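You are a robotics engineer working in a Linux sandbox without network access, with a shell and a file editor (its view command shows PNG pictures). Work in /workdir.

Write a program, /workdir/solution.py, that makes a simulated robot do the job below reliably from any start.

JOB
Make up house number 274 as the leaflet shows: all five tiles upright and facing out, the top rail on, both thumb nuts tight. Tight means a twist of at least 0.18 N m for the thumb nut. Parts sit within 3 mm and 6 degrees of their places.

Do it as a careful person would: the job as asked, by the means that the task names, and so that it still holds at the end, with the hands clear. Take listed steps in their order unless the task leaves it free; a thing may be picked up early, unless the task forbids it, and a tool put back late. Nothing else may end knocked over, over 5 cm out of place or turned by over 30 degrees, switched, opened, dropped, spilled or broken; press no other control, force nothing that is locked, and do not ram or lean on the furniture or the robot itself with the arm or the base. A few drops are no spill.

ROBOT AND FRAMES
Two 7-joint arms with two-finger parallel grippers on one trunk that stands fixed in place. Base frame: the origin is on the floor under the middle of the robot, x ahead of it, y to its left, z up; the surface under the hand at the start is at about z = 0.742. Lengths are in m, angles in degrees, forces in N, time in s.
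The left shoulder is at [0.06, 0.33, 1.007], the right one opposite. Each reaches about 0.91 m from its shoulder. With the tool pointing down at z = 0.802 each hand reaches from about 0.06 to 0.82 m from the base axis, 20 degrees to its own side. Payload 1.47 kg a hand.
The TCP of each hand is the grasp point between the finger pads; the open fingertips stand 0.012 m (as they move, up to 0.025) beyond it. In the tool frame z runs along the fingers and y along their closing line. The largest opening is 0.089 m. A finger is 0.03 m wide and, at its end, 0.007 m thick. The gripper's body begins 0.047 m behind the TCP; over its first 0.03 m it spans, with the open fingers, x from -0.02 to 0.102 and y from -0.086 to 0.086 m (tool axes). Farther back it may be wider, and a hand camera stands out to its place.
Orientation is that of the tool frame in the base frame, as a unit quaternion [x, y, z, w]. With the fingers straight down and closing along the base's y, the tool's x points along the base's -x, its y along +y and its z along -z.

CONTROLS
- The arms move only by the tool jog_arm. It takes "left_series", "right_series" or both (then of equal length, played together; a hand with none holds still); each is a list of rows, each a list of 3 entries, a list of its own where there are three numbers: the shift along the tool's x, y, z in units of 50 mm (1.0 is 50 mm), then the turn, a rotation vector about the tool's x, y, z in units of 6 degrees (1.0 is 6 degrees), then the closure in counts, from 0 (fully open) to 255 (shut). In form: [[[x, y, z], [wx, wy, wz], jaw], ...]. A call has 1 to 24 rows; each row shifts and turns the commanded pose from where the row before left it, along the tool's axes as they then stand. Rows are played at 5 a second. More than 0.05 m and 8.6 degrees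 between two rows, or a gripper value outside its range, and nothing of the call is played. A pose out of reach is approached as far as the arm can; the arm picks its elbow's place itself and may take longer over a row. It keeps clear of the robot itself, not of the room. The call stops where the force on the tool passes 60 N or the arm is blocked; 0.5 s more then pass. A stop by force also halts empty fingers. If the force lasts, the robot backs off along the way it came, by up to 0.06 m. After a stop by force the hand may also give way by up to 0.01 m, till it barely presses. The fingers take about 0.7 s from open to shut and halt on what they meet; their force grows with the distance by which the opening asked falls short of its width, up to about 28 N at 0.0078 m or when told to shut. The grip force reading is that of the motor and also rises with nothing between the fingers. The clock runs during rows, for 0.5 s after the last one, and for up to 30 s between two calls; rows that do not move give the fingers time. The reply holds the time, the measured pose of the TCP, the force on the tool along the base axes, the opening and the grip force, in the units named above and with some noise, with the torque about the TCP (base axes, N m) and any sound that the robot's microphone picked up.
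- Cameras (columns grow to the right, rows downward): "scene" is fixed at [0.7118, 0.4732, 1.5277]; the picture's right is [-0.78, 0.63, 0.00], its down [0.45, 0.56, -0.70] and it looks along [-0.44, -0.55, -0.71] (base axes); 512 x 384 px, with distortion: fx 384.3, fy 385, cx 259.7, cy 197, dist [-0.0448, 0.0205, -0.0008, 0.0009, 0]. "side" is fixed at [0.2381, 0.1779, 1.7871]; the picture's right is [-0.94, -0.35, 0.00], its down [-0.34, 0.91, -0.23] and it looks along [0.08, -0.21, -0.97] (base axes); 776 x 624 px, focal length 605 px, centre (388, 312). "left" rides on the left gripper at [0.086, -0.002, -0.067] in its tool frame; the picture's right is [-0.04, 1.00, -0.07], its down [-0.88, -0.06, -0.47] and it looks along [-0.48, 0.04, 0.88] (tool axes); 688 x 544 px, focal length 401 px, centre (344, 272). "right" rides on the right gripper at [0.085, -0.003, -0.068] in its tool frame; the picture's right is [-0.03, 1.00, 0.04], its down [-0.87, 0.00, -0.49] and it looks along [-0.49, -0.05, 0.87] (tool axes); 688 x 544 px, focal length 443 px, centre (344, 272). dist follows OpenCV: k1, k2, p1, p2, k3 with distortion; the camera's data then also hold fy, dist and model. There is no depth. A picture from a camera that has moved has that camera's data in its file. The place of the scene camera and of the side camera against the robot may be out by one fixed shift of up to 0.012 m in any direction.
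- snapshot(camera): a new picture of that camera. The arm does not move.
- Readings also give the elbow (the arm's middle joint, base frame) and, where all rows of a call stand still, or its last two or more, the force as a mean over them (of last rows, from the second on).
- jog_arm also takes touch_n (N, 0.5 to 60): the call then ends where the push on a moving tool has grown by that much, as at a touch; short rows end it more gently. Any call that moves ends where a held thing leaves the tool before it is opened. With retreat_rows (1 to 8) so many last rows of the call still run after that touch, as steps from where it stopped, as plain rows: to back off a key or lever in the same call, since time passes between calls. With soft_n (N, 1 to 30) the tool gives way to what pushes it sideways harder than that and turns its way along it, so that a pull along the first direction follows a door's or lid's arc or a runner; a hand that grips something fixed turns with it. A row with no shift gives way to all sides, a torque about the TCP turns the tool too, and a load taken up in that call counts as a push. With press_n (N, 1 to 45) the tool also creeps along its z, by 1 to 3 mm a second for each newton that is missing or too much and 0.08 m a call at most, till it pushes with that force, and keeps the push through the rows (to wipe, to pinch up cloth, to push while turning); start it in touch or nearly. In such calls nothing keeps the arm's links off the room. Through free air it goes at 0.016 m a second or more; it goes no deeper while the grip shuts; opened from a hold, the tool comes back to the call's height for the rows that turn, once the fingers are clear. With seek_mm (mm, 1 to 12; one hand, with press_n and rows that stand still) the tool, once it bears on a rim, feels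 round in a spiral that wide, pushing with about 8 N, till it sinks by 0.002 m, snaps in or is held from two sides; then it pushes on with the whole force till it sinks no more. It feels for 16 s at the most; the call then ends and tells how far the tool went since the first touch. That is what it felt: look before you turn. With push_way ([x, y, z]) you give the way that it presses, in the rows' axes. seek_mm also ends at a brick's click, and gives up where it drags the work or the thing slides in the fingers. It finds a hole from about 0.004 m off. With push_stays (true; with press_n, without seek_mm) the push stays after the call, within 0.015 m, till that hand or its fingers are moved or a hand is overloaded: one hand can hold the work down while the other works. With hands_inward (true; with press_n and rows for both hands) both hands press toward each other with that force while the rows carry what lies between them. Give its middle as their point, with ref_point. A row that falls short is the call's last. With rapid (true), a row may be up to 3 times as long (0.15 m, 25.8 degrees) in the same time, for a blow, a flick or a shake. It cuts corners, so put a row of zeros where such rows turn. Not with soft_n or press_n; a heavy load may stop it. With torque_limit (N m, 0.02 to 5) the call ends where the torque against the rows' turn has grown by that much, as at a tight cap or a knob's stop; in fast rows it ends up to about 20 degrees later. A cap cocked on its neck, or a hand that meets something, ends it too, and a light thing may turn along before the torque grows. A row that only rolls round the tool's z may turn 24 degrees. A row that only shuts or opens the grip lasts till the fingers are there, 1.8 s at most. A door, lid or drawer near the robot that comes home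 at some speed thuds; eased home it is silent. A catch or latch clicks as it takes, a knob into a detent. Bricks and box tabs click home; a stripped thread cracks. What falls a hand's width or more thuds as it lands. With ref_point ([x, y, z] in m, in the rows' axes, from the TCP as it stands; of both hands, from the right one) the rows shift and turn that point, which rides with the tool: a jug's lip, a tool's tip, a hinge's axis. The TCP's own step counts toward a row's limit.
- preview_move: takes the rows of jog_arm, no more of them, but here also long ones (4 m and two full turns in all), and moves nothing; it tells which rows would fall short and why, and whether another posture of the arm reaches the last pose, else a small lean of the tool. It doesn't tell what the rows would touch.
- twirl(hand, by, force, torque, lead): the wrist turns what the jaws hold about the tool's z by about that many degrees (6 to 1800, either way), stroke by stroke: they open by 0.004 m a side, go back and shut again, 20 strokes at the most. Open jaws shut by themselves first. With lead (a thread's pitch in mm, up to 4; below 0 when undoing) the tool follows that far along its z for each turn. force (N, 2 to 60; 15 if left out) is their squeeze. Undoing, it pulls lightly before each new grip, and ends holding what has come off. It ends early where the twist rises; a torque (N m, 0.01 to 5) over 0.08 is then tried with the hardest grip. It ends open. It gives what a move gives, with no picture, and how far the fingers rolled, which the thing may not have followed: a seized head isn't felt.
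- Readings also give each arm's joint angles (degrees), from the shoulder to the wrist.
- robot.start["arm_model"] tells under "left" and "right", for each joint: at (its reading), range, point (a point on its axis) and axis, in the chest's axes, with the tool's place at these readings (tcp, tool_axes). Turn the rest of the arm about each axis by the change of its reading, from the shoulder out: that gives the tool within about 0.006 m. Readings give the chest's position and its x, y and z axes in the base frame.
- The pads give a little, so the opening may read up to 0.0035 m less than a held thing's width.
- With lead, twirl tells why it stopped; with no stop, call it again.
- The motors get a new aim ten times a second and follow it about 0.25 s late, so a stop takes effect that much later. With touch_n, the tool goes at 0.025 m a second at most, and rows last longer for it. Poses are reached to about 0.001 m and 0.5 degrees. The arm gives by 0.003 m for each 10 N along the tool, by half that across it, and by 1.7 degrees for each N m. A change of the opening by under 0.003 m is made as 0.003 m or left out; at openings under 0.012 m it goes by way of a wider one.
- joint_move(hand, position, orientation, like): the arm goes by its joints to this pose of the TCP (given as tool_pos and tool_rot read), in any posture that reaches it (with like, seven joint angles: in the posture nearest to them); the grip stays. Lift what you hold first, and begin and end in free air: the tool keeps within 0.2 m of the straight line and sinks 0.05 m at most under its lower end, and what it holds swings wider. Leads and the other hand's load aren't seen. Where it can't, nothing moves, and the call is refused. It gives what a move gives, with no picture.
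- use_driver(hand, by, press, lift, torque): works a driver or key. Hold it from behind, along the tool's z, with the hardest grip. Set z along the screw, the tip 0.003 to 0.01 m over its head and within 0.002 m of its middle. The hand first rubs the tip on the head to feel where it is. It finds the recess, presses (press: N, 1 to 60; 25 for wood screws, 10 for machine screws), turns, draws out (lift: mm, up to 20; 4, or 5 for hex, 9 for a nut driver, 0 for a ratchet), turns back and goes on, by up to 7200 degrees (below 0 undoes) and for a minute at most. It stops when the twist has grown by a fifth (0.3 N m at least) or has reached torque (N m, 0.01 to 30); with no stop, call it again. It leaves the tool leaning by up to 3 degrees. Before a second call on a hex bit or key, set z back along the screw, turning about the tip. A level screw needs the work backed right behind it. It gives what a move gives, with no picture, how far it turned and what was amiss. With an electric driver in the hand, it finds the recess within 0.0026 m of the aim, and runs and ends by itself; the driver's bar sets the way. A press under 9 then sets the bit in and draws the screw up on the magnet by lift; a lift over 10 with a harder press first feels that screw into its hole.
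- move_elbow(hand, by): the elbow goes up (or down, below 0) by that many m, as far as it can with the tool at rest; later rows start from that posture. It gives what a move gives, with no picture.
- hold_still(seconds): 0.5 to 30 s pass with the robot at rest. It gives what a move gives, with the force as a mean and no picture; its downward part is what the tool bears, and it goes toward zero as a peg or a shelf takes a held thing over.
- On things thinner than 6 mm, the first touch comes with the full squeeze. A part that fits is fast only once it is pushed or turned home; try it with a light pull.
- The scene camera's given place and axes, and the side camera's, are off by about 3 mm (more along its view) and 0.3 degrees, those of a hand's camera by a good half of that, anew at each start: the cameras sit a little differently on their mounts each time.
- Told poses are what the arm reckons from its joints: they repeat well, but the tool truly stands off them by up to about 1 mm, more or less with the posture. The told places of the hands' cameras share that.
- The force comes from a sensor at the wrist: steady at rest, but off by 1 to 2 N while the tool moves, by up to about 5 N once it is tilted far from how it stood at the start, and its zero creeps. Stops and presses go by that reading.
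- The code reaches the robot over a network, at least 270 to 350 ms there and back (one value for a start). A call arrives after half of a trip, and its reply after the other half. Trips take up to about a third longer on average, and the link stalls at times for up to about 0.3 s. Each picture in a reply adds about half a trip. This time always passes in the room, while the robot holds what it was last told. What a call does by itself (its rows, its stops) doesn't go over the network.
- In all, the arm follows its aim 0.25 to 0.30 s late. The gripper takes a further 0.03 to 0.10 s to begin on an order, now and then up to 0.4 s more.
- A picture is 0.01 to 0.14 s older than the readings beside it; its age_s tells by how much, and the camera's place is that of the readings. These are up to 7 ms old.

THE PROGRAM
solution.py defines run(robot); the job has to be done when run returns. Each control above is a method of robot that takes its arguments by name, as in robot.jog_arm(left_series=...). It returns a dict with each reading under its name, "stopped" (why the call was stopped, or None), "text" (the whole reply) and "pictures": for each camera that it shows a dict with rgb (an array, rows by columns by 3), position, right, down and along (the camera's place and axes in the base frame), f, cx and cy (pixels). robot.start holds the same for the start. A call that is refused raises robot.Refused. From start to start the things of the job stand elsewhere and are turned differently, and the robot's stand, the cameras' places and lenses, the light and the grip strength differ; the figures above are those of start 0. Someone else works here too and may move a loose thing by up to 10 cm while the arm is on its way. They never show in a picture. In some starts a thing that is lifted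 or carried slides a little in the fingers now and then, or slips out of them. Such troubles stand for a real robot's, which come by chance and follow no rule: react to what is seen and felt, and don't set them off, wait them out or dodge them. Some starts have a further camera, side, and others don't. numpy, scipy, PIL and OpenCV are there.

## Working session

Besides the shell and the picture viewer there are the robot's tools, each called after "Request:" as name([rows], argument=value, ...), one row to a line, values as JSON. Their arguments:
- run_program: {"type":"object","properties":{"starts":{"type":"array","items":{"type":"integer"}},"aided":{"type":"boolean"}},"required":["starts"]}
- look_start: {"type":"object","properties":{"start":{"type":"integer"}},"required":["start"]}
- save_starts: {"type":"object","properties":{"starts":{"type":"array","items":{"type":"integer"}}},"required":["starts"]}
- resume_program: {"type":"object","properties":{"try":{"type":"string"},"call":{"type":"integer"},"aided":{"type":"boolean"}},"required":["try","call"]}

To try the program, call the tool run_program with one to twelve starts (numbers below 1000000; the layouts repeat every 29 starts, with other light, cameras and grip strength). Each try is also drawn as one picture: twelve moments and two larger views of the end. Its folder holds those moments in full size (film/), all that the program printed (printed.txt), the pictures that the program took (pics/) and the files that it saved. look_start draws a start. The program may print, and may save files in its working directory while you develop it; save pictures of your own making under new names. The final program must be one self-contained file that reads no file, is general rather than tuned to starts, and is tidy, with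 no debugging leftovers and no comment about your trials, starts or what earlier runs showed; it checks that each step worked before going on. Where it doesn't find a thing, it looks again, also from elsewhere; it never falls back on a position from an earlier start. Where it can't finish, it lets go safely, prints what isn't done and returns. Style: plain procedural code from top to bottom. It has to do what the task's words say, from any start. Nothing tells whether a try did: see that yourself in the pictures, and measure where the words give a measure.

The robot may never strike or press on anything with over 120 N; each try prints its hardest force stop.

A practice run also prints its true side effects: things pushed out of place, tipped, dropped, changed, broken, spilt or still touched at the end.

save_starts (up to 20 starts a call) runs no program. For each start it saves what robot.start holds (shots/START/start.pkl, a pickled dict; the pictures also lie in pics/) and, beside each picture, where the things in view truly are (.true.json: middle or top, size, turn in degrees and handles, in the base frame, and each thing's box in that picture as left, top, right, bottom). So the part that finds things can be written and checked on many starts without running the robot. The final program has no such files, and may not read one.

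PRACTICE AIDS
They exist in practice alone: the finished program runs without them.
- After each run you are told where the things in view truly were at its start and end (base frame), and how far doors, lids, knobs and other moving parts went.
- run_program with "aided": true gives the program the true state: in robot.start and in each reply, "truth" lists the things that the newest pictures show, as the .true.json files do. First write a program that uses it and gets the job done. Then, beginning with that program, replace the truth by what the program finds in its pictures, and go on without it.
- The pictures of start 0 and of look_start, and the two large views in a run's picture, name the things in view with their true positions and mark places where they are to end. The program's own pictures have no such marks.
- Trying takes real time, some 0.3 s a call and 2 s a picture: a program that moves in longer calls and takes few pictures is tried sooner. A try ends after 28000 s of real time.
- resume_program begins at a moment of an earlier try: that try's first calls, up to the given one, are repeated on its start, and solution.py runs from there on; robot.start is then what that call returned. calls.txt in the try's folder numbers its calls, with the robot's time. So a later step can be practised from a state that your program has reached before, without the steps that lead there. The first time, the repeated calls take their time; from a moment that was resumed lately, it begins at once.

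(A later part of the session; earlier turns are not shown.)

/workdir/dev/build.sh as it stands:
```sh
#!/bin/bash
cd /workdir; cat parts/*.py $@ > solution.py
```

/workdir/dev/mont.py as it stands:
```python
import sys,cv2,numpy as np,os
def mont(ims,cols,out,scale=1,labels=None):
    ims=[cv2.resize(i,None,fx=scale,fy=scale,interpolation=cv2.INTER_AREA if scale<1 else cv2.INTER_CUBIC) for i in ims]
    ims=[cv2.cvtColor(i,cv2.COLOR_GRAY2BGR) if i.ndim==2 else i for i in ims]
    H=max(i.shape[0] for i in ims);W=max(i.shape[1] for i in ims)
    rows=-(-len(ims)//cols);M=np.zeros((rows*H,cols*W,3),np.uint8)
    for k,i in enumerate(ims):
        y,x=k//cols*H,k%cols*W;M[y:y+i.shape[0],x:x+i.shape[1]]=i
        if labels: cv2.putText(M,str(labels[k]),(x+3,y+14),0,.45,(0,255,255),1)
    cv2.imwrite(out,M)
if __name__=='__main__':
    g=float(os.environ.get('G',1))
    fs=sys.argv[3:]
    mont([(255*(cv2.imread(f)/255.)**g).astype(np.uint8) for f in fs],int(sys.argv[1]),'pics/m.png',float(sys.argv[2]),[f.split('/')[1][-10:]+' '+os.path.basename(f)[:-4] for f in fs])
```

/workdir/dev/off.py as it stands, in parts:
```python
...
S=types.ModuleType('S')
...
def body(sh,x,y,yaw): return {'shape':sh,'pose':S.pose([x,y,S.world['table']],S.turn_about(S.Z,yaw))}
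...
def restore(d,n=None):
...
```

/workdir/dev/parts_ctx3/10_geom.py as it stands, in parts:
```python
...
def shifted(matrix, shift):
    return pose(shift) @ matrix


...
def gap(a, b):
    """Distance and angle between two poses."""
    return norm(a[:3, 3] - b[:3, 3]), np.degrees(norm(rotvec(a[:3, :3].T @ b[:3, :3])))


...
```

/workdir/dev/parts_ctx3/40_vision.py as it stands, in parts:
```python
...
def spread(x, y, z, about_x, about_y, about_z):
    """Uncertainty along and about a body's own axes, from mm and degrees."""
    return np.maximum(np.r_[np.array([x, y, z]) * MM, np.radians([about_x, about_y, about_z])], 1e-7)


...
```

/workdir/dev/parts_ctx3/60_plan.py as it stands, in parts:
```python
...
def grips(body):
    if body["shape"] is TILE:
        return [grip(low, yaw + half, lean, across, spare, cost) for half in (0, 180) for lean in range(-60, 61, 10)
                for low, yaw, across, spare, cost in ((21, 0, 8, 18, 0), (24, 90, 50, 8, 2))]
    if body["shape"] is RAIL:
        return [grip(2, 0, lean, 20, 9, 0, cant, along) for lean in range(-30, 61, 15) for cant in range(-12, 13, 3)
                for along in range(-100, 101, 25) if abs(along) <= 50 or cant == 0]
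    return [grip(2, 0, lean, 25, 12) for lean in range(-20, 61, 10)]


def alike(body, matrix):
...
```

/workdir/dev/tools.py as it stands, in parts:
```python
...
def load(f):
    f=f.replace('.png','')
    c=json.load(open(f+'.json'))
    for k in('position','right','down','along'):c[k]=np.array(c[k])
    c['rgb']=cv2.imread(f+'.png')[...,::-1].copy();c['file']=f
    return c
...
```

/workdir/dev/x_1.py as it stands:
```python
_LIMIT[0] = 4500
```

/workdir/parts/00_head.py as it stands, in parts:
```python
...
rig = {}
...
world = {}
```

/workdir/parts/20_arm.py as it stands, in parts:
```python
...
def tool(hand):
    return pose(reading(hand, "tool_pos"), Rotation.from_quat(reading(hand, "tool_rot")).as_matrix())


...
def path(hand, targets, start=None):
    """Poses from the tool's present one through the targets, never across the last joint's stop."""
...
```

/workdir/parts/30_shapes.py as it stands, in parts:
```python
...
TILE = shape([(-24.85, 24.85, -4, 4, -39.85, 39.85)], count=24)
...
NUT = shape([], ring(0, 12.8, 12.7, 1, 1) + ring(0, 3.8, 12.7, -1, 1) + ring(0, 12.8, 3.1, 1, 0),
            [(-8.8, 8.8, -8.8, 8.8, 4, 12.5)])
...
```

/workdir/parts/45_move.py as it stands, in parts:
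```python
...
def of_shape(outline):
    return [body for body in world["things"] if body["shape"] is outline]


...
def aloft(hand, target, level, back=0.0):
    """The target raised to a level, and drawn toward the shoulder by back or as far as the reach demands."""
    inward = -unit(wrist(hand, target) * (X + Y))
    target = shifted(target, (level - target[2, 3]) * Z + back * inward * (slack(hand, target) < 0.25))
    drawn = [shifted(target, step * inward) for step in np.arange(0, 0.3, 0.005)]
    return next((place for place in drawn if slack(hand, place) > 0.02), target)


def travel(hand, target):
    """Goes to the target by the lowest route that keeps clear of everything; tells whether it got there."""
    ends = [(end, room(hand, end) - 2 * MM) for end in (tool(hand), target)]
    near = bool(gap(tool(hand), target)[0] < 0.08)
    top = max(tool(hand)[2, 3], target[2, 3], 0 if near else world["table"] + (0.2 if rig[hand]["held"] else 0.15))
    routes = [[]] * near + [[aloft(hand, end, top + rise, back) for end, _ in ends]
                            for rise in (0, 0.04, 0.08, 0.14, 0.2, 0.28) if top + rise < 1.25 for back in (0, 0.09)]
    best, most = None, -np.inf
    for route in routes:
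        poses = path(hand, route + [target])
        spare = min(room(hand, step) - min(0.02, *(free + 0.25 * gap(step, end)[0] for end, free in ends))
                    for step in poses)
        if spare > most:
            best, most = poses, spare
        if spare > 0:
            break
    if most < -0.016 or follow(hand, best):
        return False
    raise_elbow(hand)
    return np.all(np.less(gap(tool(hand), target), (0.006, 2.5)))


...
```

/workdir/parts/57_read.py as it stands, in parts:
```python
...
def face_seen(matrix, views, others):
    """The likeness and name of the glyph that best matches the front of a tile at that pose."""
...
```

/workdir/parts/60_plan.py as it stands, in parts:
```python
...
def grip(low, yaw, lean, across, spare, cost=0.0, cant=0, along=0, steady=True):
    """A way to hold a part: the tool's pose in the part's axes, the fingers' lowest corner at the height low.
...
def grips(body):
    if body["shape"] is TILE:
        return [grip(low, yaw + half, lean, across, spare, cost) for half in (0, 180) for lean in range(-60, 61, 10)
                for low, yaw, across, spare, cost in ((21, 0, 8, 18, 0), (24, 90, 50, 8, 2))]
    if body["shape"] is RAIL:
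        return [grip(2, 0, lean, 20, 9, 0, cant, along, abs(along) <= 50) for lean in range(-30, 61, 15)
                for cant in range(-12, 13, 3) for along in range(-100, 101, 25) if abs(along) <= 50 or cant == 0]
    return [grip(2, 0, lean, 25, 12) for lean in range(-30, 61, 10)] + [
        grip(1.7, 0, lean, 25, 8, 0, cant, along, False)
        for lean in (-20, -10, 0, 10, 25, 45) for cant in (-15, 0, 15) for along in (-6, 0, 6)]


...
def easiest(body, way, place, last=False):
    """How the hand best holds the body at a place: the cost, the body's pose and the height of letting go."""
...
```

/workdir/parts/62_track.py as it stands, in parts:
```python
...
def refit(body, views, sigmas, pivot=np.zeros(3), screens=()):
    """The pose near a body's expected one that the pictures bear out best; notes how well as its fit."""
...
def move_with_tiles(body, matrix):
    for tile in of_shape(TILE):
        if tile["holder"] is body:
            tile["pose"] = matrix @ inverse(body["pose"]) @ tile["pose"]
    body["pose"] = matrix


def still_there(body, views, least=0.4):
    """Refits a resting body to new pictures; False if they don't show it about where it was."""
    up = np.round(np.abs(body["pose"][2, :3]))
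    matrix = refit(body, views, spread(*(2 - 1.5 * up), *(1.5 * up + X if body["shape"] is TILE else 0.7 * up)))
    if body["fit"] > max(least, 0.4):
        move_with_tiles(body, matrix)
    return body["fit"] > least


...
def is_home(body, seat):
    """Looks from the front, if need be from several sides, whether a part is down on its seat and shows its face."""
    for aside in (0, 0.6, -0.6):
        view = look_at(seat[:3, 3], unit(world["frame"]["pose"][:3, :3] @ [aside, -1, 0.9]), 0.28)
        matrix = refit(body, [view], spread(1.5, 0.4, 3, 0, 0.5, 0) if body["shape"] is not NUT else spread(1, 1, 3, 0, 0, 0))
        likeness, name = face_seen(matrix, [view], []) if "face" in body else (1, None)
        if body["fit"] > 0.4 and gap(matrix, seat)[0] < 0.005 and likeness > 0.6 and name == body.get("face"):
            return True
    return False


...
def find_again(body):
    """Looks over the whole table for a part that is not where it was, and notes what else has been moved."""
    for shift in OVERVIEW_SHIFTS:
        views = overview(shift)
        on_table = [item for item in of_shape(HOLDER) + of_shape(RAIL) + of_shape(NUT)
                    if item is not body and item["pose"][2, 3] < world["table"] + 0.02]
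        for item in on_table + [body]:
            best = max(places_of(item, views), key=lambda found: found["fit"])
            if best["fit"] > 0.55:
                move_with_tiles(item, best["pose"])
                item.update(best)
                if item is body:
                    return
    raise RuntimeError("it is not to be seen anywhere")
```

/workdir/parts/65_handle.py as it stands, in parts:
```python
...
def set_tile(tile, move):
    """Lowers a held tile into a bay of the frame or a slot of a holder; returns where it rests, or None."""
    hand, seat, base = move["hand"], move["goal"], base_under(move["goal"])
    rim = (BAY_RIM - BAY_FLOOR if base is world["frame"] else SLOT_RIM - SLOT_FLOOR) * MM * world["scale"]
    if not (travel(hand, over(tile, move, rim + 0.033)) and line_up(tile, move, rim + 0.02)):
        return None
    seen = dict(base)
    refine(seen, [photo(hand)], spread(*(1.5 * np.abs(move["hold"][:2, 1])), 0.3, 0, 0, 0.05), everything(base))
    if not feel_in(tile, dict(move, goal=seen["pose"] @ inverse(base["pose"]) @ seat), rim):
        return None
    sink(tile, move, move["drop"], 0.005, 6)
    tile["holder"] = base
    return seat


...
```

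View /workdir/pics/m.png

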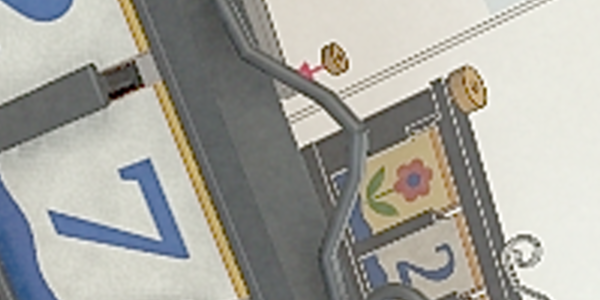

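```bash
cd /workdir && cat > dev/t15.py <<'E'
from off import *
import itertools
d=sys.argv[1]
v=restore(d)
rail=S.of_shape(S.RAIL)[0]
fr=S.world['frame']
for name,low,across,spare in (('bar',2,20,6),('bar5',5,20,6),('arch',14,4,10),('arch20',20,4,10)):
    ok=[]
    for lean,cant,along,h in itertools.product(range(-30,61,15),range(-24,25,6),range(-150,151,50) if 'bar' in name else (0,),S.HANDS):
        w=dict(S.grip(low,0,lean,across,spare,0,cant,along,False),hand=h)
        c=S.easiest(rail,w,rail['pose'])[0]
        if c<np.inf: ok.append((abs(cant),round(c+w['cost'],1),lean,along,h))
    print(name,len(ok),sorted(ok)[:6])
E
python3 dev/t15.py runs/026_start99
```

```text
bar 183 [(6, np.float64(43.0), -15, 150, 'right'), (6, np.float64(43.3), 15, -150, 'right'), (12, np.float64(27.0), 0, 50, 'right'), (12, np.float64(27.1), 0, -50, 'right'), (12, np.float64(27.3), -15, -50, 'right'), (12, np.float64(27.3), 15, 50, 'left')]
bar5 186 [(6, np.float64(43.0), -15, 150, 'right'), (6, np.float64(43.3), 15, -150, 'right'), (12, np.float64(27.0), 0, 50, 'right'), (12, np.float64(27.1), 0, -50, 'right'), (12, np.float64(27.3), -15, -50, 'right'), (12, np.float64(27.3), -15, 50, 'right')]
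arch 49 [(12, np.float64(23.0), 0, 0, 'right'), (12, np.float64(23.0), 0, 0, 'right'), (12, np.float64(23.1), 0, 0, 'left'), (12, np.float64(23.3), -15, 0, 'right'), (12, np.float64(23.3), -15, 0, 'right'), (12, np.float64(23.3), 15, 0, 'left')]
arch20 51 [(12, np.float64(23.0), 0, 0, 'right'), (12, np.float64(23.0), 0, 0, 'right'), (12, np.float64(23.1), 0, 0, 'left'), (12, np.float64(23.3), -15, 0, 'right'), (12, np.float64(23.3), -15, 0, 'right'), (12, np.float64(23.3), 15, 0, 'left')]
```

```bash
cd /workdir && cat dev/layouts.py | head -30; python3 - <<'E'
import sys,glob,json,numpy as np
from collections import Counter
sys.path.insert(0,'dev')
from scipy.spatial import ConvexHull
C=Counter()
for s in range(40):
    T=[t for f in glob.glob(f'shots/{s}/pics/*.true.json') for t in json.load(open(f))['things']]
    T=list({(t['name'],tuple(t['centre'])):t for t in T}.values())
    kit=[t for t in T if any(k in t['name'] for k in ('holder','frame','rail','thumb nut','stand'))]
    pts=[]
    for t in kit:
        a=np.radians(t.get('yaw',0));u=np.array([np.cos(a),np.sin(a)]);v=np.array([-u[1],u[0]])
        for i in (-1,1):
            for j in (-1,1): pts.append(np.array(t['centre'][:2])+i*u*t['size'][0]/2+j*v*t['size'][1]/2)
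    H=ConvexHull(pts)
    o=[]
    for t in T:
        if t in kit or 'tile' in t['name'] or 'leaflet' in t['name']: continue
        d=(H.equations[:,:2]@t['centre'][:2]+H.equations[:,2]).max()
        C[t['name']]+=1
        o.append((round(d-max(t['size'][:2])/2,2),t['name'][:14],round(t['size'][2],2)))
    print(s,'xmin %.2f'%min(p[0] for p in pts),[(float(a),b,c) for a,b,c in sorted(o)[:3]])
print(C.most_common(30))
E
```

```text
import json,glob,pickle,sys,cv2
import numpy as np
def things(s):
    th={}
    for ss in (s,s+29):
      for f in glob.glob(f'shots/{ss}/pics/*.true.json'):
        for t in json.load(open(f))['things']:
            th[(t['name'],tuple(t['centre']))]=t
    return list(th.values())
if __name__=='__main__':
  ims=[]
  for s in range(30):
    im=np.full((260,330,3),255,np.uint8)
    P=lambda x,y:(int(165-y*240),int(255-x*240))
    for t in things(s):
        c=t['centre'];a=np.radians(t['yaw']);u=np.array([np.cos(a),np.sin(a)]);v=np.array([-u[1],u[0]])
        pts=[np.array(c[:2])+i*u*t['size'][0]/2+j*v*t['size'][1]/2 for i,j in((1,1),(1,-1),(-1,-1),(-1,1))]
        n=t['name']
        col=(0,0,255) if n.split()[1:2] in(['two'],['seven'],['four']) or 'sprig' in n else (0,160,200) if 'nut' in n else (255,0,0) if 'frame' in n else (0,0,0) if 'rail' in n else (150,150,150)
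        cv2.polylines(im,[np.array([P(*p) for p in pts])],True,col,2 if col!=(150,150,150) else 1)
        if t['tilt']: print(s,t)
    cv2.circle(im,P(.06,.33),4,(0,150,0),-1);cv2.circle(im,P(.06,-.33),4,(0,150,0),-1)
    cv2.putText(im,str(s),(5,20),0,.7,(0,0,0),2);cv2.rectangle(im,(0,0),(329,259),(0,0,0))
    ims.append(im)
  cv2.imwrite('pics/lay.png',np.vstack([np.hstack(ims[i:i+6]) for i in range(0,30,6)]))
  for s in range(29):
    T=things(s); f=[t for t in T if 'frame' in t['name']][0]
    print(s,len(T),f['centre'],f['size'],f['yaw'],f['foot_top_z'],[t['foot_top_z'] for t in T if 'nut' in t['name']], [t['size'] for t in T if 'rail' in t['name']], sorted(t['name'].split()[1] for t in T if 'number' in t['name']))
0 xmin 0.24 []
1 xmin 0.31 []
2 xmin 0.41 []
3 xmin 0.27 []
4 xmin 0.43 []
5 xmin 0.31 []
6 xmin 0.34 []
7 xmin 0.35 []
8 xmin 0.29 []
9 xmin 0.28 []
10 xmin 0.33 []
11 xmin 0.25 []
12 xmin 0.33 []
13 xmin 0.30 []
14 xmin 0.22 []
15 xmin 0.31 []
16 xmin 0.34 []
17 xmin 0.25 []
18 xmin 0.48 []
19 xmin 0.53 [(0.14, 'star piece', 0.01), (0.22, 'corner piece', 0.01), (0.26, 'edge piece', 0.01)]
20 xmin 0.28 []
21 xmin 0.32 []
22 xmin 0.37 []
23 xmin 0.22 []
24 xmin 0.37 []
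25 xmin 0.29 []
26 xmin 0.30 []
27 xmin 0.50 []
28 xmin 0.52 []
29 xmin 0.24 []
30 xmin 0.31 [(0.19, 'star piece', 0.01)]
31 xmin 0.41 []
32 xmin 0.27 []
33 xmin 0.43 []
34 xmin 0.31 []
35 xmin 0.34 []
36 xmin 0.35 []
37 xmin 0.29 []
38 xmin 0.28 []
39 xmin 0.33 []
[('star piece', 2), ('corner piece', 1), ('edge piece', 1)]
```

```bash
cd /workdir && python3 dev/mont.py 4 0.75 $(for s in 2 15 8 12 19 1 14 23 27 9 20 25; do echo shots/$s/pics/000_scene.png; done)
```

```text
(no output)
```

View /workdir/pics/m.png

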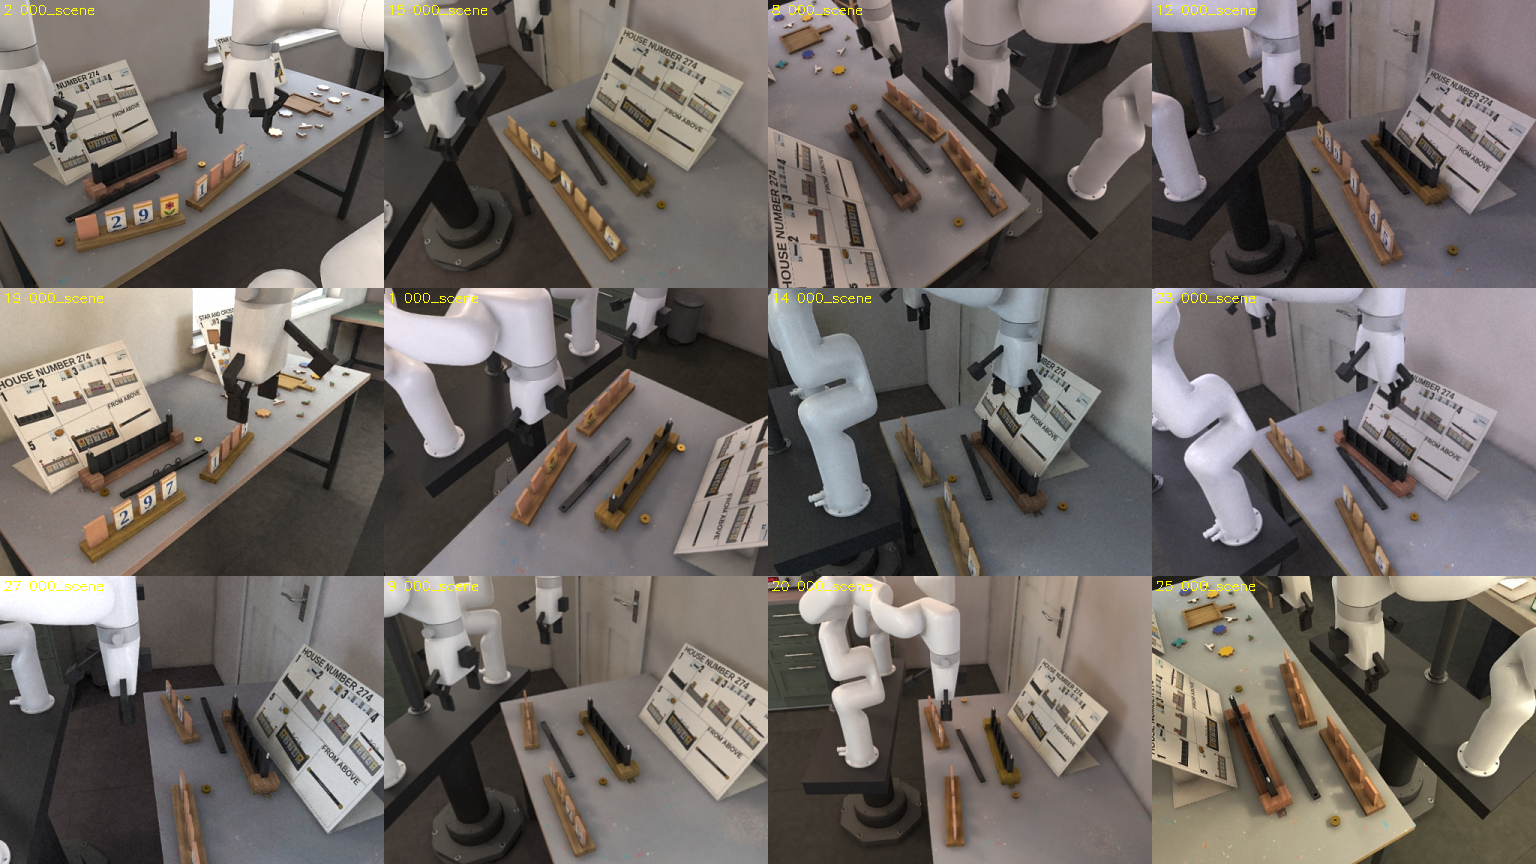

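```bash
cd /workdir && cp -r parts dev/parts_ctx4 && python3 - <<'E'
import re
def sub(f,a,b):
    s=open(f).read(); assert s.count(a)==1,(f,a,s.count(a)); open(f,'w').write(s.replace(a,b))
sub('parts/62_track.py','''whether a part is down on its seat and shows its face."""''','''whether a part is on its seat; a tile must show its face there."""''')
sub('parts/62_track.py','''        matrix = refit(body, [view], spread(1.5, 0.4, 3, 0, 0.5, 0) if body["shape"] is not NUT else spread(1, 1, 3, 0, 0, 0))
        likeness, name = face_seen(matrix, [view], []) if "face" in body else (1, None)
        if body["fit"] > 0.4 and gap(matrix, seat)[0] < 0.005 and likeness > 0.6 and name == body.get("face"):
            return True
''','''        if body["shape"] is TILE:
            likeness, name = face_seen(seat, [view], [])
            if likeness > 0.7 and name == body["face"]:
                return True
        elif gap(refit(body, [view], spread(1, 0.7, 2, 0, 0.3, 0)), seat)[0] < 0.005 and body["fit"] > 0.4:
            return True
''')
sub('parts/62_track.py','''    if body["fit"] > max(least, 0.4):
        move_with_tiles(body, matrix)
    return body["fit"] > least
''','''    near = gap(matrix, body["pose"])[0] < 0.012
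    if near and body["fit"] > max(least, 0.4):
        move_with_tiles(body, matrix)
    return near and body["fit"] > least
''')
sub('parts/62_track.py','if best["fit"] > 0.55:','if best["fit"] > (0.68 if item["shape"] is TILE else 0.55):')
sub('parts/60_plan.py','((21, 0, 8, 18, 0), (24, 90, 50, 8, 2))','((12, 0, 8, 18, 0), (16, 90, 50, 8, 2))')
sub('parts/60_plan.py','''        return [grip(2, 0, lean, 20, 9, 0, cant, along, abs(along) <= 50) for lean in range(-30, 61, 15)
                for cant in range(-12, 13, 3) for along in range(-100, 101, 25) if abs(along) <= 50 or cant == 0]
''','''        return [grip(2, 0, lean, 20, 9, 0, cant, along)
                for lean in range(-30, 61, 15) for cant in range(-9, 10, 3) for along in range(-50, 51, 25)] + [
            grip(low, 0, lean, across, 6, cost, cant, along, False) for lean in (-15, 15, 45) for cant in range(-24, 25, 6)
            for low, across, cost, reach in ((2, 20, 0, 100), (16, 4, 40, 0)) for along in range(-reach, reach + 1, 50)]
''')
sub('parts/45_move.py','''    near = bool(gap(tool(hand), target)[0] < 0.08)
    top = max(tool(hand)[2, 3], target[2, 3], 0 if near else world["table"] + (0.2 if rig[hand]["held"] else 0.15))
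    routes = [[]] * near + [[aloft(hand, end, top + rise, back) for end, _ in ends]
                            for rise in (0, 0.04, 0.08, 0.14, 0.2, 0.28) if top + rise < 1.25 for back in (0, 0.09)]
''','''    low = rig[hand]["held"] or gap(tool(hand), target)[0] < 0.08
    top = max(tool(hand)[2, 3], target[2, 3], 0 if low else world["table"] + 0.15)
    inward = world["frame"]["pose"][:3, 1] if rig[hand]["held"] else Z
    routes = [[]] + [[shifted(tool(hand), 0.05 * inward + rise * Z)] for rise in (0.01, 0.04, 0.08)] if low else []
    routes += [[aloft(hand, end, top + rise, back) for end, _ in ends]
               for rise in (0, 0.04, 0.08, 0.14, 0.2, 0.28) if top + rise < 1.25 for back in (0, 0.09)]
''')
sub('parts/45_move.py','''keeps clear of everything; tells whether it got there."""''','''keeps clear of everything; tells whether it got there.

    A part is carried low, and away from the table's edge before it is raised.
    """''')
sub('parts/65_handle.py','rim + 0.033','rim + 0.04')
E
cat dev/mock2.py | head -70; timeout 500 python3 dev/t8.py 12 2 28 21 19 15
```

```text
"logic smoke test: stubbed vision, random stops and failures"
from synth import *
from mock import Mock
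import collections
cv2.setNumThreads(1)
C=collections.Counter()
for n in 'show find_again set_on_table set_aside clear_away run_down is_home set_rail set_nut set_tile'.split():
    def w(f,n=n):
        def g(*a,**k):C[n]+=1;return f(*a,**k)
        return g
    setattr(S,n,w(getattr(S,n)))
set_up=S.set_up
for a in sys.argv[1:]:
    s=int(a);rng=np.random.default_rng(s);S.set_up=set_up;synth(s%29);m=Mock(s%29,'/workdir/runs/007_start0');S.rig['robot']=m
    j=m.jog_arm
    def jog(j=j,**k):
        r=j(**k)
        if rng.random()<(.8 if 'torque_limit' in k or k.get('touch_n')==8 else .03):r['stopped']='x'
        for h in S.HANDS:
            if k.get('press_n')==8 and h+'_series' in k:r[h+'_tool_pos']=r[h+'_tool_pos']-[0,0,.006]
        return r
    m.jog_arm=jog
    S.set_up=S.survey=S.read_tiles=S.search=S.refine=lambda *a,**k:None
    S.agreement=lambda *a:.8 if rng.random()<.9 else .1
    S.holds=lambda m:rng.random()<.985
    S.face_seen=lambda M,*a:(.9,min(S.of_shape(S.TILE),key=lambda t:S.gap(t['pose'],M)[0])['face'])
    S.patches=lambda *a,**k:[]
    S.run(m);print(dict(C),flush=True)
12 r8/10 c2 d8 | r8/10 c19>r8/40 c4 d8 | l8/30 c2 d8 | r8/20 c3 d8 | r8/40 c4 d8 | R r20/19 cant-12 o49 c42>l20/30 c1 | N l25/0 c0 | N r25/40 c2  [19s]
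2 r7/20 c2 d8 | r7/10 c23>r7/40 c5 d8 | r7/20 c2 d8 | r7/20 c3 d8 | r7/30 c3 d8 | R r18/15 o-99 c32>r18/30 c2 | N l23/10 c0 | N r23/30 c2  [14s]
28 NONE | NONE | l50/40 c6 d24 | l8/10 c20>r50/40 c6 d24 | r50/30 c5 d24 | R r20/46 cant9 o-31 c21 | N l25/40 c2 | N r25/30 c1  [9s]
21 l8/0 c2 d8 | l8/30 c8 d8 | r51/30 c5 d24 | l8/30 c3 d8 | l8/20 c5 d8 | R l20/15 c0 | N l25/0 c0 | N r25/50 c5  [5s]
19 r7/0 c20>l48/30 c6 d40 | r7/50 c7 d8 | l48/40 c6 d24 | r48/50 c7 d24 | l7/0 c20>r48/40 c6 d24 | R r19/45 cant3 o-56 c12 | N l24/30 c2 | N r24/30 c1  [6s]
15 l7/0 c0 d8 | r7/0 c18>l7/30 c3 d8 | l7/10 c1 d8 | l7/40 c4 d8 | l48/40 c9 d24 | R l19/15 o24 c2 | N l24/0 c0 | N r24/50 c7  [6s]
```

```bash
cd /workdir && cat > dev/sub.py <<'E'
def sub(f,a,b):
    import glob
    f=glob.glob('/workdir/parts/%s*.py'%f)[0]
    s=open(f).read(); assert s.count(a)==1,(f,a,s.count(a)); open(f,'w').write(s.replace(a,b))
E
python3 - <<'E'
import sys;sys.path.insert(0,'dev')
from sub import sub
sub('60','((12, 0, 8, 18, 0), (16, 90, 50, 8, 2))','((12, 0, 8, 18, 0), (16, 90, 50, 8, 2), (24, 90, 50, 8, 3))')
sub('60','''            for low, across, cost, reach in ((2, 20, 0, 100), (16, 4, 40, 0)) for along in range(-reach, reach + 1, 50)]''',
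'''            for low, across, cost, spots in ((2, 20, 0, (-50, 0, 50)), (2, 20, 30, (-100, 100)), (16, 4, 40, (0,)))
            for along in spots]''')
E
(timeout 560 python3 dev/t8.py 0 1 2 3 4 5 6 7 8 9 10 11 12 13 14 > /tmp/a.txt &  timeout 560 python3 dev/t8.py 15 16 17 18 19 20 21 22 23 24 25 26 27 28 57 > /tmp/b.txt; wait); cat /tmp/a.txt /tmp/b.txt | cut -c1-230
```

```text
0 r8/20 c1 d8 | r8/20 c3 d8 | l8/10 c1 d8 | l8/10 c1 d8 | r8/0 c2 d8 | R r21/0 c0 | N l26/0 c0 | N r26/0 c0  [9s]
1 r7/10 c1 d8 | r7/0 c0 d8 | l7/10 c1 d8 | r7/0 c1 d8 | r7/0 c0 d8 | R r19/0 c0 | N l24/15 cant15 c50>l24/0 c0 | N r24/0 c0  [20s]
2 r7/20 c2 d8 | r7/10 c23>r7/40 c5 d8 | r7/20 c2 d8 | r7/20 c3 d8 | r7/30 c3 d8 | R r18/19 cant-12 c39>r18/30 c2 | N l23/10 c0 | N r23/30 c2  [15s]
3 l7/0 c0 d8 | r7/0 c20>l7/30 c5 d8 | l7/10 c3 d8 | r47/20 c4 d24 | r7/0 c16>l7/20 c2 d8 | R l19/15 c0 | N l23/0 c0 | N r23/40 c2  [11s]
4 l8/20 c1 d8 | r8/20 c1 d8 | l8/20 c2 d8 | r8/30 c2 d8 | r8/20 c1 d8 | R r20/30 c1 | N l25/10 c0 | N r25/10 c0  [6s]
5 r8/0 c1 d8 | r8/0 c1 d8 | r8/0 c0 d8 | r8/0 c0 d8 | r8/0 c0 d8 | R r20/0 c0 | N r25/0 c0 | N r25/0 c0  [6s]
6 l8/0 c0 d8 | r8/10 c2 d8 | r8/0 c0 d8 | r8/0 c0 d8 | r8/0 c1 d8 | R r20/0 c0 | N l25/0 c0 | N r25/0 c0  [8s]
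7 l8/10 c1 d8 | r8/0 c0 d8 | r8/0 c1 d8 | r8/0 c1 d8 | r8/0 c0 d8 | R r21/0 c0 | N l27/0 c0 | N r27/0 c0  [8s]
8 l8/10 c1 d8 | r8/0 c1 d8 | r8/0 c1 d8 | r8/0 c0 d8 | r8/0 c1 d8 | R r20/0 c0 | N l25/0 c0 | N r25/0 c0  [8s]
9 r46/10 c7 d40 | r46/10 c11 d40 | l7/0 c0 d8 | l7/10 c2 d8 | r7/30 c6 d8 | R l18/15 c0 | N l23/10 c0 | N r23/30 c1  [7s]
10 l7/10 c2 d8 | l7/50 c7 d8 | l7/10 c1 d8 | l7/20 c1 d8 | l7/20 c6 d8 | R l19/15 c0 | N l24/0 c0 | N r24/50 c4  [6s]
11 l7/10 c1 d8 | r7/20 c2 d8 | r7/20 c1 d8 | l7/10 c1 d8 | r7/0 c1 d8 | R r19/0 c0 | N l24/0 c0 | N r24/0 c0  [10s]
12 r8/10 c2 d8 | r8/10 c19>r8/40 c4 d8 | l8/30 c2 d8 | r8/20 c3 d8 | r8/40 c4 d8 | R r20/19 cant-12 o49 c42>l20/30 c1 | N l25/0 c0 | N r25/40 c2  [22s]
13 l7/10 c2 d8 | r7/0 c20>l7/30 c2 d8 | l7/10 c2 d8 | l7/10 c1 d8 | l7/40 c6 d8 | R l19/15 c0 | N l24/30 c2 | N r24/40 c19>l24/40 c3  [17s]
14 r7/20 c1 d8 | r7/0 c0 d8 | r7/20 c2 d8 | r7/20 c1 d8 | r7/0 c0 d8 | R r18/15 c0 | N r23/10 c0 | N r23/0 c0  [6s]
15 l7/0 c0 d8 | r7/0 c18>l7/30 c3 d8 | l7/10 c1 d8 | l7/40 c4 d8 | l48/40 c9 d24 | R l19/15 o24 c2 | N l24/0 c0 | N r24/50 c7  [8s]
16 r7/10 c1 d8 | r7/0 c0 d8 | r7/0 c1 d8 | r7/0 c0 d8 | r7/0 c0 d8 | R r19/0 c0 | N l24/0 c0 | N r24/0 c0  [8s]
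17 l8/10 c3 d8 | r8/0 c16>l8/30 c2 d8 | l8/0 c2 d8 | l8/10 c1 d8 | r50/20 c5 d24 | R l20/15 c0 | N l25/0 c0 | N r25/30 c2  [8s]
18 l8/30 c3 d8 | r8/30 c6 d8 | l8/40 c4 d8 | r50/20 c5 d24 | r50/20 c4 d24 | R l20/45 c5 | N l25/20 c1 | N r25/20 c1  [5s]
19 r7/0 c20>l48/30 c6 d40 | r7/50 c7 d8 | l48/40 c6 d24 | r48/50 c7 d24 | l7/0 c20>r48/40 c6 d24 | R r19/45 cant3 o-56 c12 | N l24/30 c2 | N r24/30 c1  [8s]
20 r7/0 c0 d8 | r7/0 c1 d8 | r7/0 c0 d8 | r7/0 c0 d8 | r7/0 c1 d8 | R r18/0 c0 | N r23/0 c0 | N r23/0 c0  [6s]
21 l8/0 c2 d8 | l8/30 c8 d8 | r51/30 c5 d24 | l8/30 c3 d8 | l8/20 c5 d8 | R l20/15 c0 | N l25/0 c0 | N r25/50 c5  [6s]
22 l8/10 c1 d8 | r8/0 c0 d8 | r8/20 c1 d8 | r8/10 c1 d8 | r8/0 c0 d8 | R r21/15 c0 | N l26/10 c0 | N r26/0 c0  [7s]
23 r7/10 c1 d8 | r7/0 c0 d8 | r7/0 c1 d8 | r7/0 c0 d8 | r7/20 c1 d8 | R r18/15 c0 | N r23/0 c0 | N r23/0 c0  [6s]
24 --
25 l8/0 c0 d8 | r8/10 c1 d8 | r8/10 c1 d8 | r8/10 c1 d8 | r8/0 c0 d8 | R r20/0 c0 | N l26/0 c0 | N r26/0 c0  [8s]
26 l7/30 c4 d8 | r7/0 c17>l7/40 c3 d8 | r47/20 c4 d24 | l47/20 c5 d24 | l7/20 c1 d8 | R l19/30 c2 | N l23/0 c0 | N r23/40 c3  [8s]
27 l7/40 c5 d8 | r7/50 c6 d8 | l7/40 c8 d8 | r48/30 c7 d24 | r48/20 c4 d24 | R r19/45 cant3 c6 | N l24/20 c1 | N r24/20 c1  [5s]
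28 l50/30 c8 d36 | r50/20 c8 d32 | l50/40 c6 d24 | l8/10 c20>r50/40 c6 d24 | r50/30 c5 d24 | R r20/46 cant9 o-31 c21 | N l25/40 c2 | N r25/30 c1  [9s]
57 l50/30 c8 d36 | l8/10 c20>r50/30 c6 d36 | l8/0 c21>r50/50 c7 d24 | r50/30 c10 d24 | l8/10 c21>r50/40 c6 d24 | R r20/46 cant9 o-31 c21 | N l25/40 c2 | N r25/30 c1  [13s]
```

```bash
cd /workdir && (timeout 400 python3 dev/mock2.py 0 2>&1 | tail -5 & timeout 400 python3 dev/mock2.py 12 2>&1 | tail -5; wait) && bash dev/build.sh dev/x_log.py dev/x_1.py && grep -c while solution.py; python3 -c "import ast;ast.parse(open('solution.py').read())"
```

```text
Done: the five tiles and the rail are in place, and both nuts are tight.
{'set_tile': 5, 'is_home': 8, 'set_rail': 1, 'set_nut': 3, 'show': 1, 'run_down': 3, 'find_again': 1, 'clear_away': 1}
Done: the five tiles and the rail are in place, and both nuts are tight.
{'set_tile': 7, 'is_home': 8, 'set_aside': 3, 'show': 3, 'set_on_table': 1, 'set_rail': 1, 'find_again': 2, 'set_nut': 3, 'run_down': 2, 'clear_away': 1}
0
```

Request:
run_program(starts=[89,102,60,37,99,106,125,140])

```text
start 89: the program ran to its end; ended at 944 s after 364 calls; force stops 0; side effects: none; picture: runs/027_start89/film.png
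truly, at the start (base frame, m): sprig tile middle [0.515, -0.2, 0.788], turned -69.0 degrees; number two tile middle [0.468, -0.073, 0.788], turned -69.0 degrees; number seven tile middle [0.639, -0.328, 0.788], turned 141.0 degrees; number four tile middle [0.444, -0.01, 0.788], turned 111.0 degrees; sprig tile middle [0.691, -0.371, 0.788], turned 141.0 degrees; top rail middle [0.611, -0.051, 0.761], turned 130.0 degrees; thumb nut middle [0.438, 0.063, 0.75], turned -86.0 degrees; thumb nut middle [0.762, -0.302, 0.75], turned -70.0 degrees; number one tile middle [0.587, -0.285, 0.788], turned -39.0 degrees; number nine tile middle [0.492, -0.136, 0.788], turned -69.0 degrees; slotted holder middle [0.665, -0.349, 0.754], turned -39.0 degrees; slotted holder middle [0.48, -0.105, 0.754], turned -69.0 degrees; number five tile middle [0.743, -0.414, 0.788], turned -39.0 degrees; sign frame middle [0.727, -0.106, 0.807], turned -51.0 degrees
truly, at the end (base frame, m): sprig tile middle [0.66, -0.024, 0.804], turned -51.0 degrees; number two tile middle [0.693, -0.066, 0.804], turned -51.0 degrees; number seven tile middle [0.727, -0.106, 0.804], turned -51.0 degrees; number four tile middle [0.761, -0.146, 0.804], turned -51.0 degrees; sprig tile middle [0.794, -0.188, 0.804], turned -51.0 degrees; top rail middle [0.727, -0.107, 0.856], turned 129.0 degrees; thumb nut middle [0.638, 0.003, 0.856], turned 147.0 degrees; thumb nut middle [0.816, -0.216, 0.856], turned -109.0 degrees
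Done: the five tiles and the rail are in place, and both nuts are tight.

start 102: the program ran to its end; ended at 1183 s after 444 calls; force stops 0; side effects: none; picture: runs/027_start102/film.png
truly, at the start (base frame, m): sprig tile middle [0.412, 0.038, 0.778], turned 143.0 degrees; number two tile middle [0.524, -0.045, 0.778], turned 143.0 degrees; number seven tile middle [0.696, -0.2, 0.778], turned 138.0 degrees; number four tile middle [0.356, 0.08, 0.778], turned 143.0 degrees; sprig tile middle [0.644, -0.153, 0.778], turned 138.0 degrees; top rail middle [0.604, 0.066, 0.75], turned -52.0 degrees; thumb nut middle [0.473, 0.162, 0.739], turned 28.0 degrees; thumb nut middle [0.875, -0.092, 0.739], turned 160.0 degrees; number nine tile middle [0.468, -0.003, 0.778], turned -37.0 degrees; number one tile middle [0.593, -0.106, 0.778], turned -42.0 degrees; slotted holder middle [0.44, 0.017, 0.742], turned -37.0 degrees; slotted holder middle [0.67, -0.177, 0.742], turned -42.0 degrees; sign frame middle [0.704, 0.071, 0.797], turned -45.0 degrees; number five tile middle [0.747, -0.247, 0.778], turned -42.0 degrees
truly, at the end (base frame, m): sprig tile middle [0.628, 0.147, 0.794], turned -45.0 degrees; number two tile middle [0.666, 0.108, 0.794], turned -45.0 degrees; number seven tile middle [0.704, 0.07, 0.794], turned -45.0 degrees; number four tile middle [0.742, 0.032, 0.794], turned -45.0 degrees; sprig tile middle [0.781, -0.006, 0.794], turned -45.0 degrees; top rail middle [0.704, 0.071, 0.848], turned -45.0 degrees; thumb nut middle [0.601, 0.173, 0.848], turned -120.0 degrees; thumb nut middle [0.807, -0.032, 0.848], turned 81.0 degrees
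Done: the five tiles and the rail are in place, and both nuts are tight.

start 60: the program ran to its end; ended at 972 s after 385 calls; force stops 0; side effects: none; picture: runs/027_start60/film.png
truly, at the start (base frame, m): sprig tile middle [0.515, -0.2, 0.788], turned -69.0 degrees; number two tile middle [0.468, -0.073, 0.788], turned -69.0 degrees; number seven tile middle [0.639, -0.328, 0.788], turned 141.0 degrees; number four tile middle [0.444, -0.01, 0.788], turned 111.0 degrees; sprig tile middle [0.691, -0.371, 0.788], turned 141.0 degrees; top rail middle [0.611, -0.051, 0.761], turned 130.0 degrees; thumb nut middle [0.438, 0.063, 0.75], turned -86.0 degrees; thumb nut middle [0.762, -0.302, 0.75], turned -70.0 degrees; number nine tile middle [0.492, -0.136, 0.788], turned -69.0 degrees; number one tile middle [0.587, -0.285, 0.788], turned -39.0 degrees; slotted holder middle [0.48, -0.105, 0.754], turned -69.0 degrees; slotted holder middle [0.665, -0.349, 0.754], turned -39.0 degrees; sign frame middle [0.727, -0.106, 0.807], turned -51.0 degrees
truly, at the end (base frame, m): sprig tile middle [0.661, -0.024, 0.804], turned -51.0 degrees; number two tile middle [0.694, -0.065, 0.804], turned -51.0 degrees; number seven tile middle [0.727, -0.105, 0.804], turned -51.0 degrees; number four tile middle [0.761, -0.146, 0.804], turned -51.0 degrees; sprig tile middle [0.794, -0.187, 0.804], turned -51.0 degrees; top rail middle [0.728, -0.106, 0.856], turned 129.0 degrees; thumb nut middle [0.639, 0.003, 0.856], turned 154.0 degrees; thumb nut middle [0.816, -0.216, 0.856], turned -112.0 degrees; door lever middle [0.679, 0.643, 1.024], turned to -0.0 degrees (shut 0.0, open 40.0)
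truly, parts that move: door lever turns from 0 (shut) to 40 (open) degrees: -0 at the start, -0 to -0 on the way, -0 at the end
Done: the five tiles and the rail are in place, and both nuts are tight.

start 37: the program ran to its end; ended at 851 s after 337 calls; force stops 0; side effects: none; picture: runs/027_start37/film.png
truly, at the start (base frame, m): sprig tile middle [0.34, 0.124, 0.792], turned 84.0 degrees; number two tile middle [0.347, 0.198, 0.792], turned 84.0 degrees; number seven tile middle [0.343, -0.206, 0.792], turned 97.0 degrees; number four tile middle [0.352, -0.28, 0.792], turned -82.0 degrees; sprig tile middle [0.325, -0.024, 0.792], turned -95.0 degrees; top rail middle [0.437, -0.173, 0.762], turned -90.0 degrees; thumb nut middle [0.468, 0.184, 0.75], turned 11.0 degrees; thumb nut middle [0.503, -0.41, 0.75], turned -163.0 degrees; number one tile middle [0.334, -0.132, 0.792], turned -83.0 degrees; sign frame middle [0.543, -0.132, 0.812], turned -90.0 degrees; number nine tile middle [0.333, 0.05, 0.792], turned -96.0 degrees; slotted holder middle [0.336, 0.087, 0.754], turned -96.0 degrees; slotted holder middle [0.347, -0.243, 0.754], turned -83.0 degrees; number five tile middle [0.36, -0.354, 0.792], turned -83.0 degrees; leaflet middle [0.766, -0.007, 0.881], turned -103.0 degrees
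truly, at the end (base frame, m): sprig tile middle [0.541, -0.248, 0.809], turned -90.0 degrees; number two tile middle [0.544, -0.074, 0.809], turned -90.0 degrees; number seven tile middle [0.543, -0.133, 0.809], turned -90.0 degrees; number four tile middle [0.543, -0.191, 0.809], turned -90.0 degrees; sprig tile middle [0.544, -0.016, 0.809], turned -90.0 degrees; top rail middle [0.543, -0.131, 0.866], turned -91.0 degrees; thumb nut middle [0.544, 0.023, 0.866], turned 166.0 degrees; thumb nut middle [0.542, -0.287, 0.866], turned -152.0 degrees; number five tile middle [0.36, -0.354, 0.792], turned -83.0 degrees; slotted holder middle [0.346, -0.243, 0.754], turned -83.0 degrees; corner piece middle [0.303, -0.727, 0.75], turned -109.0 degrees; star piece middle [0.458, -0.645, 0.749], turned -105.0 degrees
Done: the five tiles and the rail are in place, and both nuts are tight.

start 99: the program ran to its end; ended at 941 s after 346 calls; force stops 0; side effects: none; picture: runs/027_start99/film.png
truly, at the start (base frame, m): sprig tile middle [0.381, 0.027, 0.792], turned -47.0 degrees; number two tile middle [0.429, -0.027, 0.792], turned -47.0 degrees; number seven tile middle [0.527, -0.133, 0.792], turned 134.0 degrees; number four tile middle [0.658, -0.33, 0.792], turned -54.0 degrees; sprig tile middle [0.616, -0.271, 0.792], turned 126.0 degrees; top rail middle [0.622, -0.037, 0.764], turned -52.0 degrees; thumb nut middle [0.419, -0.135, 0.752], turned -67.0 degrees; thumb nut middle [0.86, -0.346, 0.752], turned 100.0 degrees; number one tile middle [0.573, -0.213, 0.792], turned -54.0 degrees; number five tile middle [0.701, -0.388, 0.792], turned -54.0 degrees; slotted holder middle [0.637, -0.301, 0.756], turned -54.0 degrees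; number nine tile middle [0.478, -0.08, 0.792], turned -47.0 degrees; slotted holder middle [0.454, -0.053, 0.756], turned -47.0 degrees; sign frame middle [0.692, -0.035, 0.812], turned -49.0 degrees; leaflet middle [0.832, 0.024, 0.88], turned -47.0 degrees
truly, at the end (base frame, m): sprig tile middle [0.618, 0.05, 0.809], turned -49.0 degrees; number two tile middle [0.655, 0.007, 0.809], turned -49.0 degrees; number seven tile middle [0.692, -0.035, 0.809], turned -49.0 degrees; number four tile middle [0.729, -0.078, 0.809], turned -49.0 degrees; sprig tile middle [0.765, -0.12, 0.809], turned -49.0 degrees; top rail middle [0.691, -0.035, 0.865], turned -49.0 degrees; thumb nut middle [0.593, 0.079, 0.865], turned -133.0 degrees; thumb nut middle [0.791, -0.149, 0.865], turned -30.0 degrees
Done: the five tiles and the rail are in place, and both nuts are tight.

start 106: the program ran to its end; ended at 1089 s after 404 calls; force stops 0; side effects: none; picture: runs/027_start106/film.png
truly, at the start (base frame, m): sprig tile middle [0.573, -0.141, 0.779], turned 95.0 degrees; number two tile middle [0.618, 0.225, 0.779], turned -98.0 degrees; number seven tile middle [0.598, 0.087, 0.779], turned -97.0 degrees; number four tile middle [0.627, 0.294, 0.779], turned 82.0 degrees; sprig tile middle [0.579, -0.21, 0.779], turned 96.0 degrees; top rail middle [0.677, 0.001, 0.751], turned -101.0 degrees; thumb nut middle [0.753, 0.171, 0.74], turned -6.0 degrees; thumb nut middle [0.701, -0.185, 0.74], turned 57.0 degrees; number five tile middle [0.586, -0.28, 0.779], turned -84.0 degrees; number one tile middle [0.566, -0.072, 0.779], turned -84.0 degrees; slotted holder middle [0.576, -0.176, 0.743], turned -84.0 degrees; number nine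 tile middle [0.608, 0.156, 0.779], turned -98.0 degrees; slotted holder middle [0.613, 0.191, 0.743], turned -98.0 degrees; star piece middle [0.612, -0.485, 0.74], turned -63.0 degrees
truly, at the end (base frame, m): sprig tile middle [0.808, 0.117, 0.795], turned -96.0 degrees; number two tile middle [0.802, 0.063, 0.795], turned -96.0 degrees; number seven tile middle [0.796, 0.009, 0.795], turned -96.0 degrees; number four tile middle [0.79, -0.046, 0.795], turned -96.0 degrees; sprig tile middle [0.784, -0.1, 0.795], turned -96.0 degrees; top rail middle [0.795, 0.009, 0.849], turned -97.0 degrees; thumb nut middle [0.812, 0.153, 0.849], turned -118.0 degrees; thumb nut middle [0.78, -0.136, 0.849], turned 30.0 degrees; corner piece middle [0.496, -0.562, 0.739], turned -67.0 degrees
Done: the five tiles and the rail are in place, and both nuts are tight.

start 125: the program ran to its end; ended at 930 s after 380 calls; force stops 0; side effects: none; picture: runs/027_start125/film.png
truly, at the start (base frame, m): sprig tile middle [0.316, 0.136, 0.781], turned -58.0 degrees; number two tile middle [0.352, 0.079, 0.781], turned 122.0 degrees; number seven tile middle [0.66, -0.285, 0.781], turned -49.0 degrees; number four tile middle [0.422, -0.035, 0.781], turned -58.0 degrees; sprig tile middle [0.616, -0.235, 0.781], turned -49.0 degrees; top rail middle [0.51, -0.03, 0.755], turned -48.0 degrees; thumb nut middle [0.563, 0.066, 0.744], turned 172.0 degrees; thumb nut middle [0.702, -0.129, 0.744], turned -159.0 degrees; number nine tile middle [0.387, 0.022, 0.781], turned -58.0 degrees; number one tile middle [0.572, -0.184, 0.781], turned -49.0 degrees; slotted holder middle [0.369, 0.05, 0.747], turned -58.0 degrees; slotted holder middle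 [0.638, -0.26, 0.747], turned -49.0 degrees; number five tile middle [0.705, -0.335, 0.781], turned -49.0 degrees
truly, at the end (base frame, m): sprig tile middle [0.595, 0.121, 0.801], turned -48.0 degrees; number two tile middle [0.629, 0.083, 0.806], turned -48.0 degrees; number seven tile middle [0.663, 0.045, 0.811], turned -48.0 degrees; number four tile middle [0.698, 0.007, 0.816], turned -48.0 degrees; sprig tile middle [0.733, -0.032, 0.821], turned -48.0 degrees; top rail middle [0.661, 0.048, 0.862], turned -47.0 degrees; thumb nut middle [0.754, -0.054, 0.881], turned 38.0 degrees; thumb nut middle [0.567, 0.151, 0.849], turned -128.0 degrees; door lever middle [0.591, 0.787, 1.018], turned to -0.0 degrees (shut 0.0, open 40.0)
truly, parts that move: door lever turns from 0 (shut) to 40 (open) degrees: -0 at the start, -0 to -0 on the way, -0 at the end
Not done: the right thumb nut. Stopped at the first of these: it is not to be seen anywhere.

start 140: the program ran to its end; ended at 658 s after 272 calls; force stops 0; side effects: none; picture: runs/027_start140/film.png
truly, at the start (base frame, m): sprig tile middle [0.523, -0.028, 0.779], turned 121.0 degrees; number two tile middle [0.68, -0.179, 0.779], turned 129.0 degrees; number seven tile middle [0.448, 0.095, 0.779], turned -58.0 degrees; number four tile middle [0.727, -0.234, 0.779], turned 129.0 degrees; sprig tile middle [0.411, 0.157, 0.779], turned 123.0 degrees; top rail middle [0.686, -0.056, 0.751], turned -49.0 degrees; thumb nut middle [0.509, 0.15, 0.739], turned 122.0 degrees; thumb nut middle [0.632, 0.067, 0.739], turned 150.0 degrees; number nine tile middle [0.486, 0.033, 0.779], turned -59.0 degrees; slotted holder middle [0.467, 0.064, 0.743], turned -59.0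 degrees
truly, at the end (base frame, m): sprig tile middle [0.779, 0.01, 0.796], turned -50.0 degrees; number two tile middle [0.671, 0.141, 0.796], turned -50.0 degrees; number seven tile middle [0.707, 0.097, 0.796], turned -50.0 degrees; number four tile middle [0.585, -0.009, 0.743], turned 121.0 degrees; sprig tile middle [0.635, 0.183, 0.796], turned -51.0 degrees; top rail middle [0.686, -0.056, 0.751], turned -49.0 degrees; thumb nut middle [0.509, 0.15, 0.739], turned 122.0 degrees; thumb nut middle [0.632, 0.067, 0.739], turned 150.0 degrees
Not done: tile 4, the top rail, the left thumb nut, the right thumb nut. Stopped at the first of these: it does not go into its place.
```

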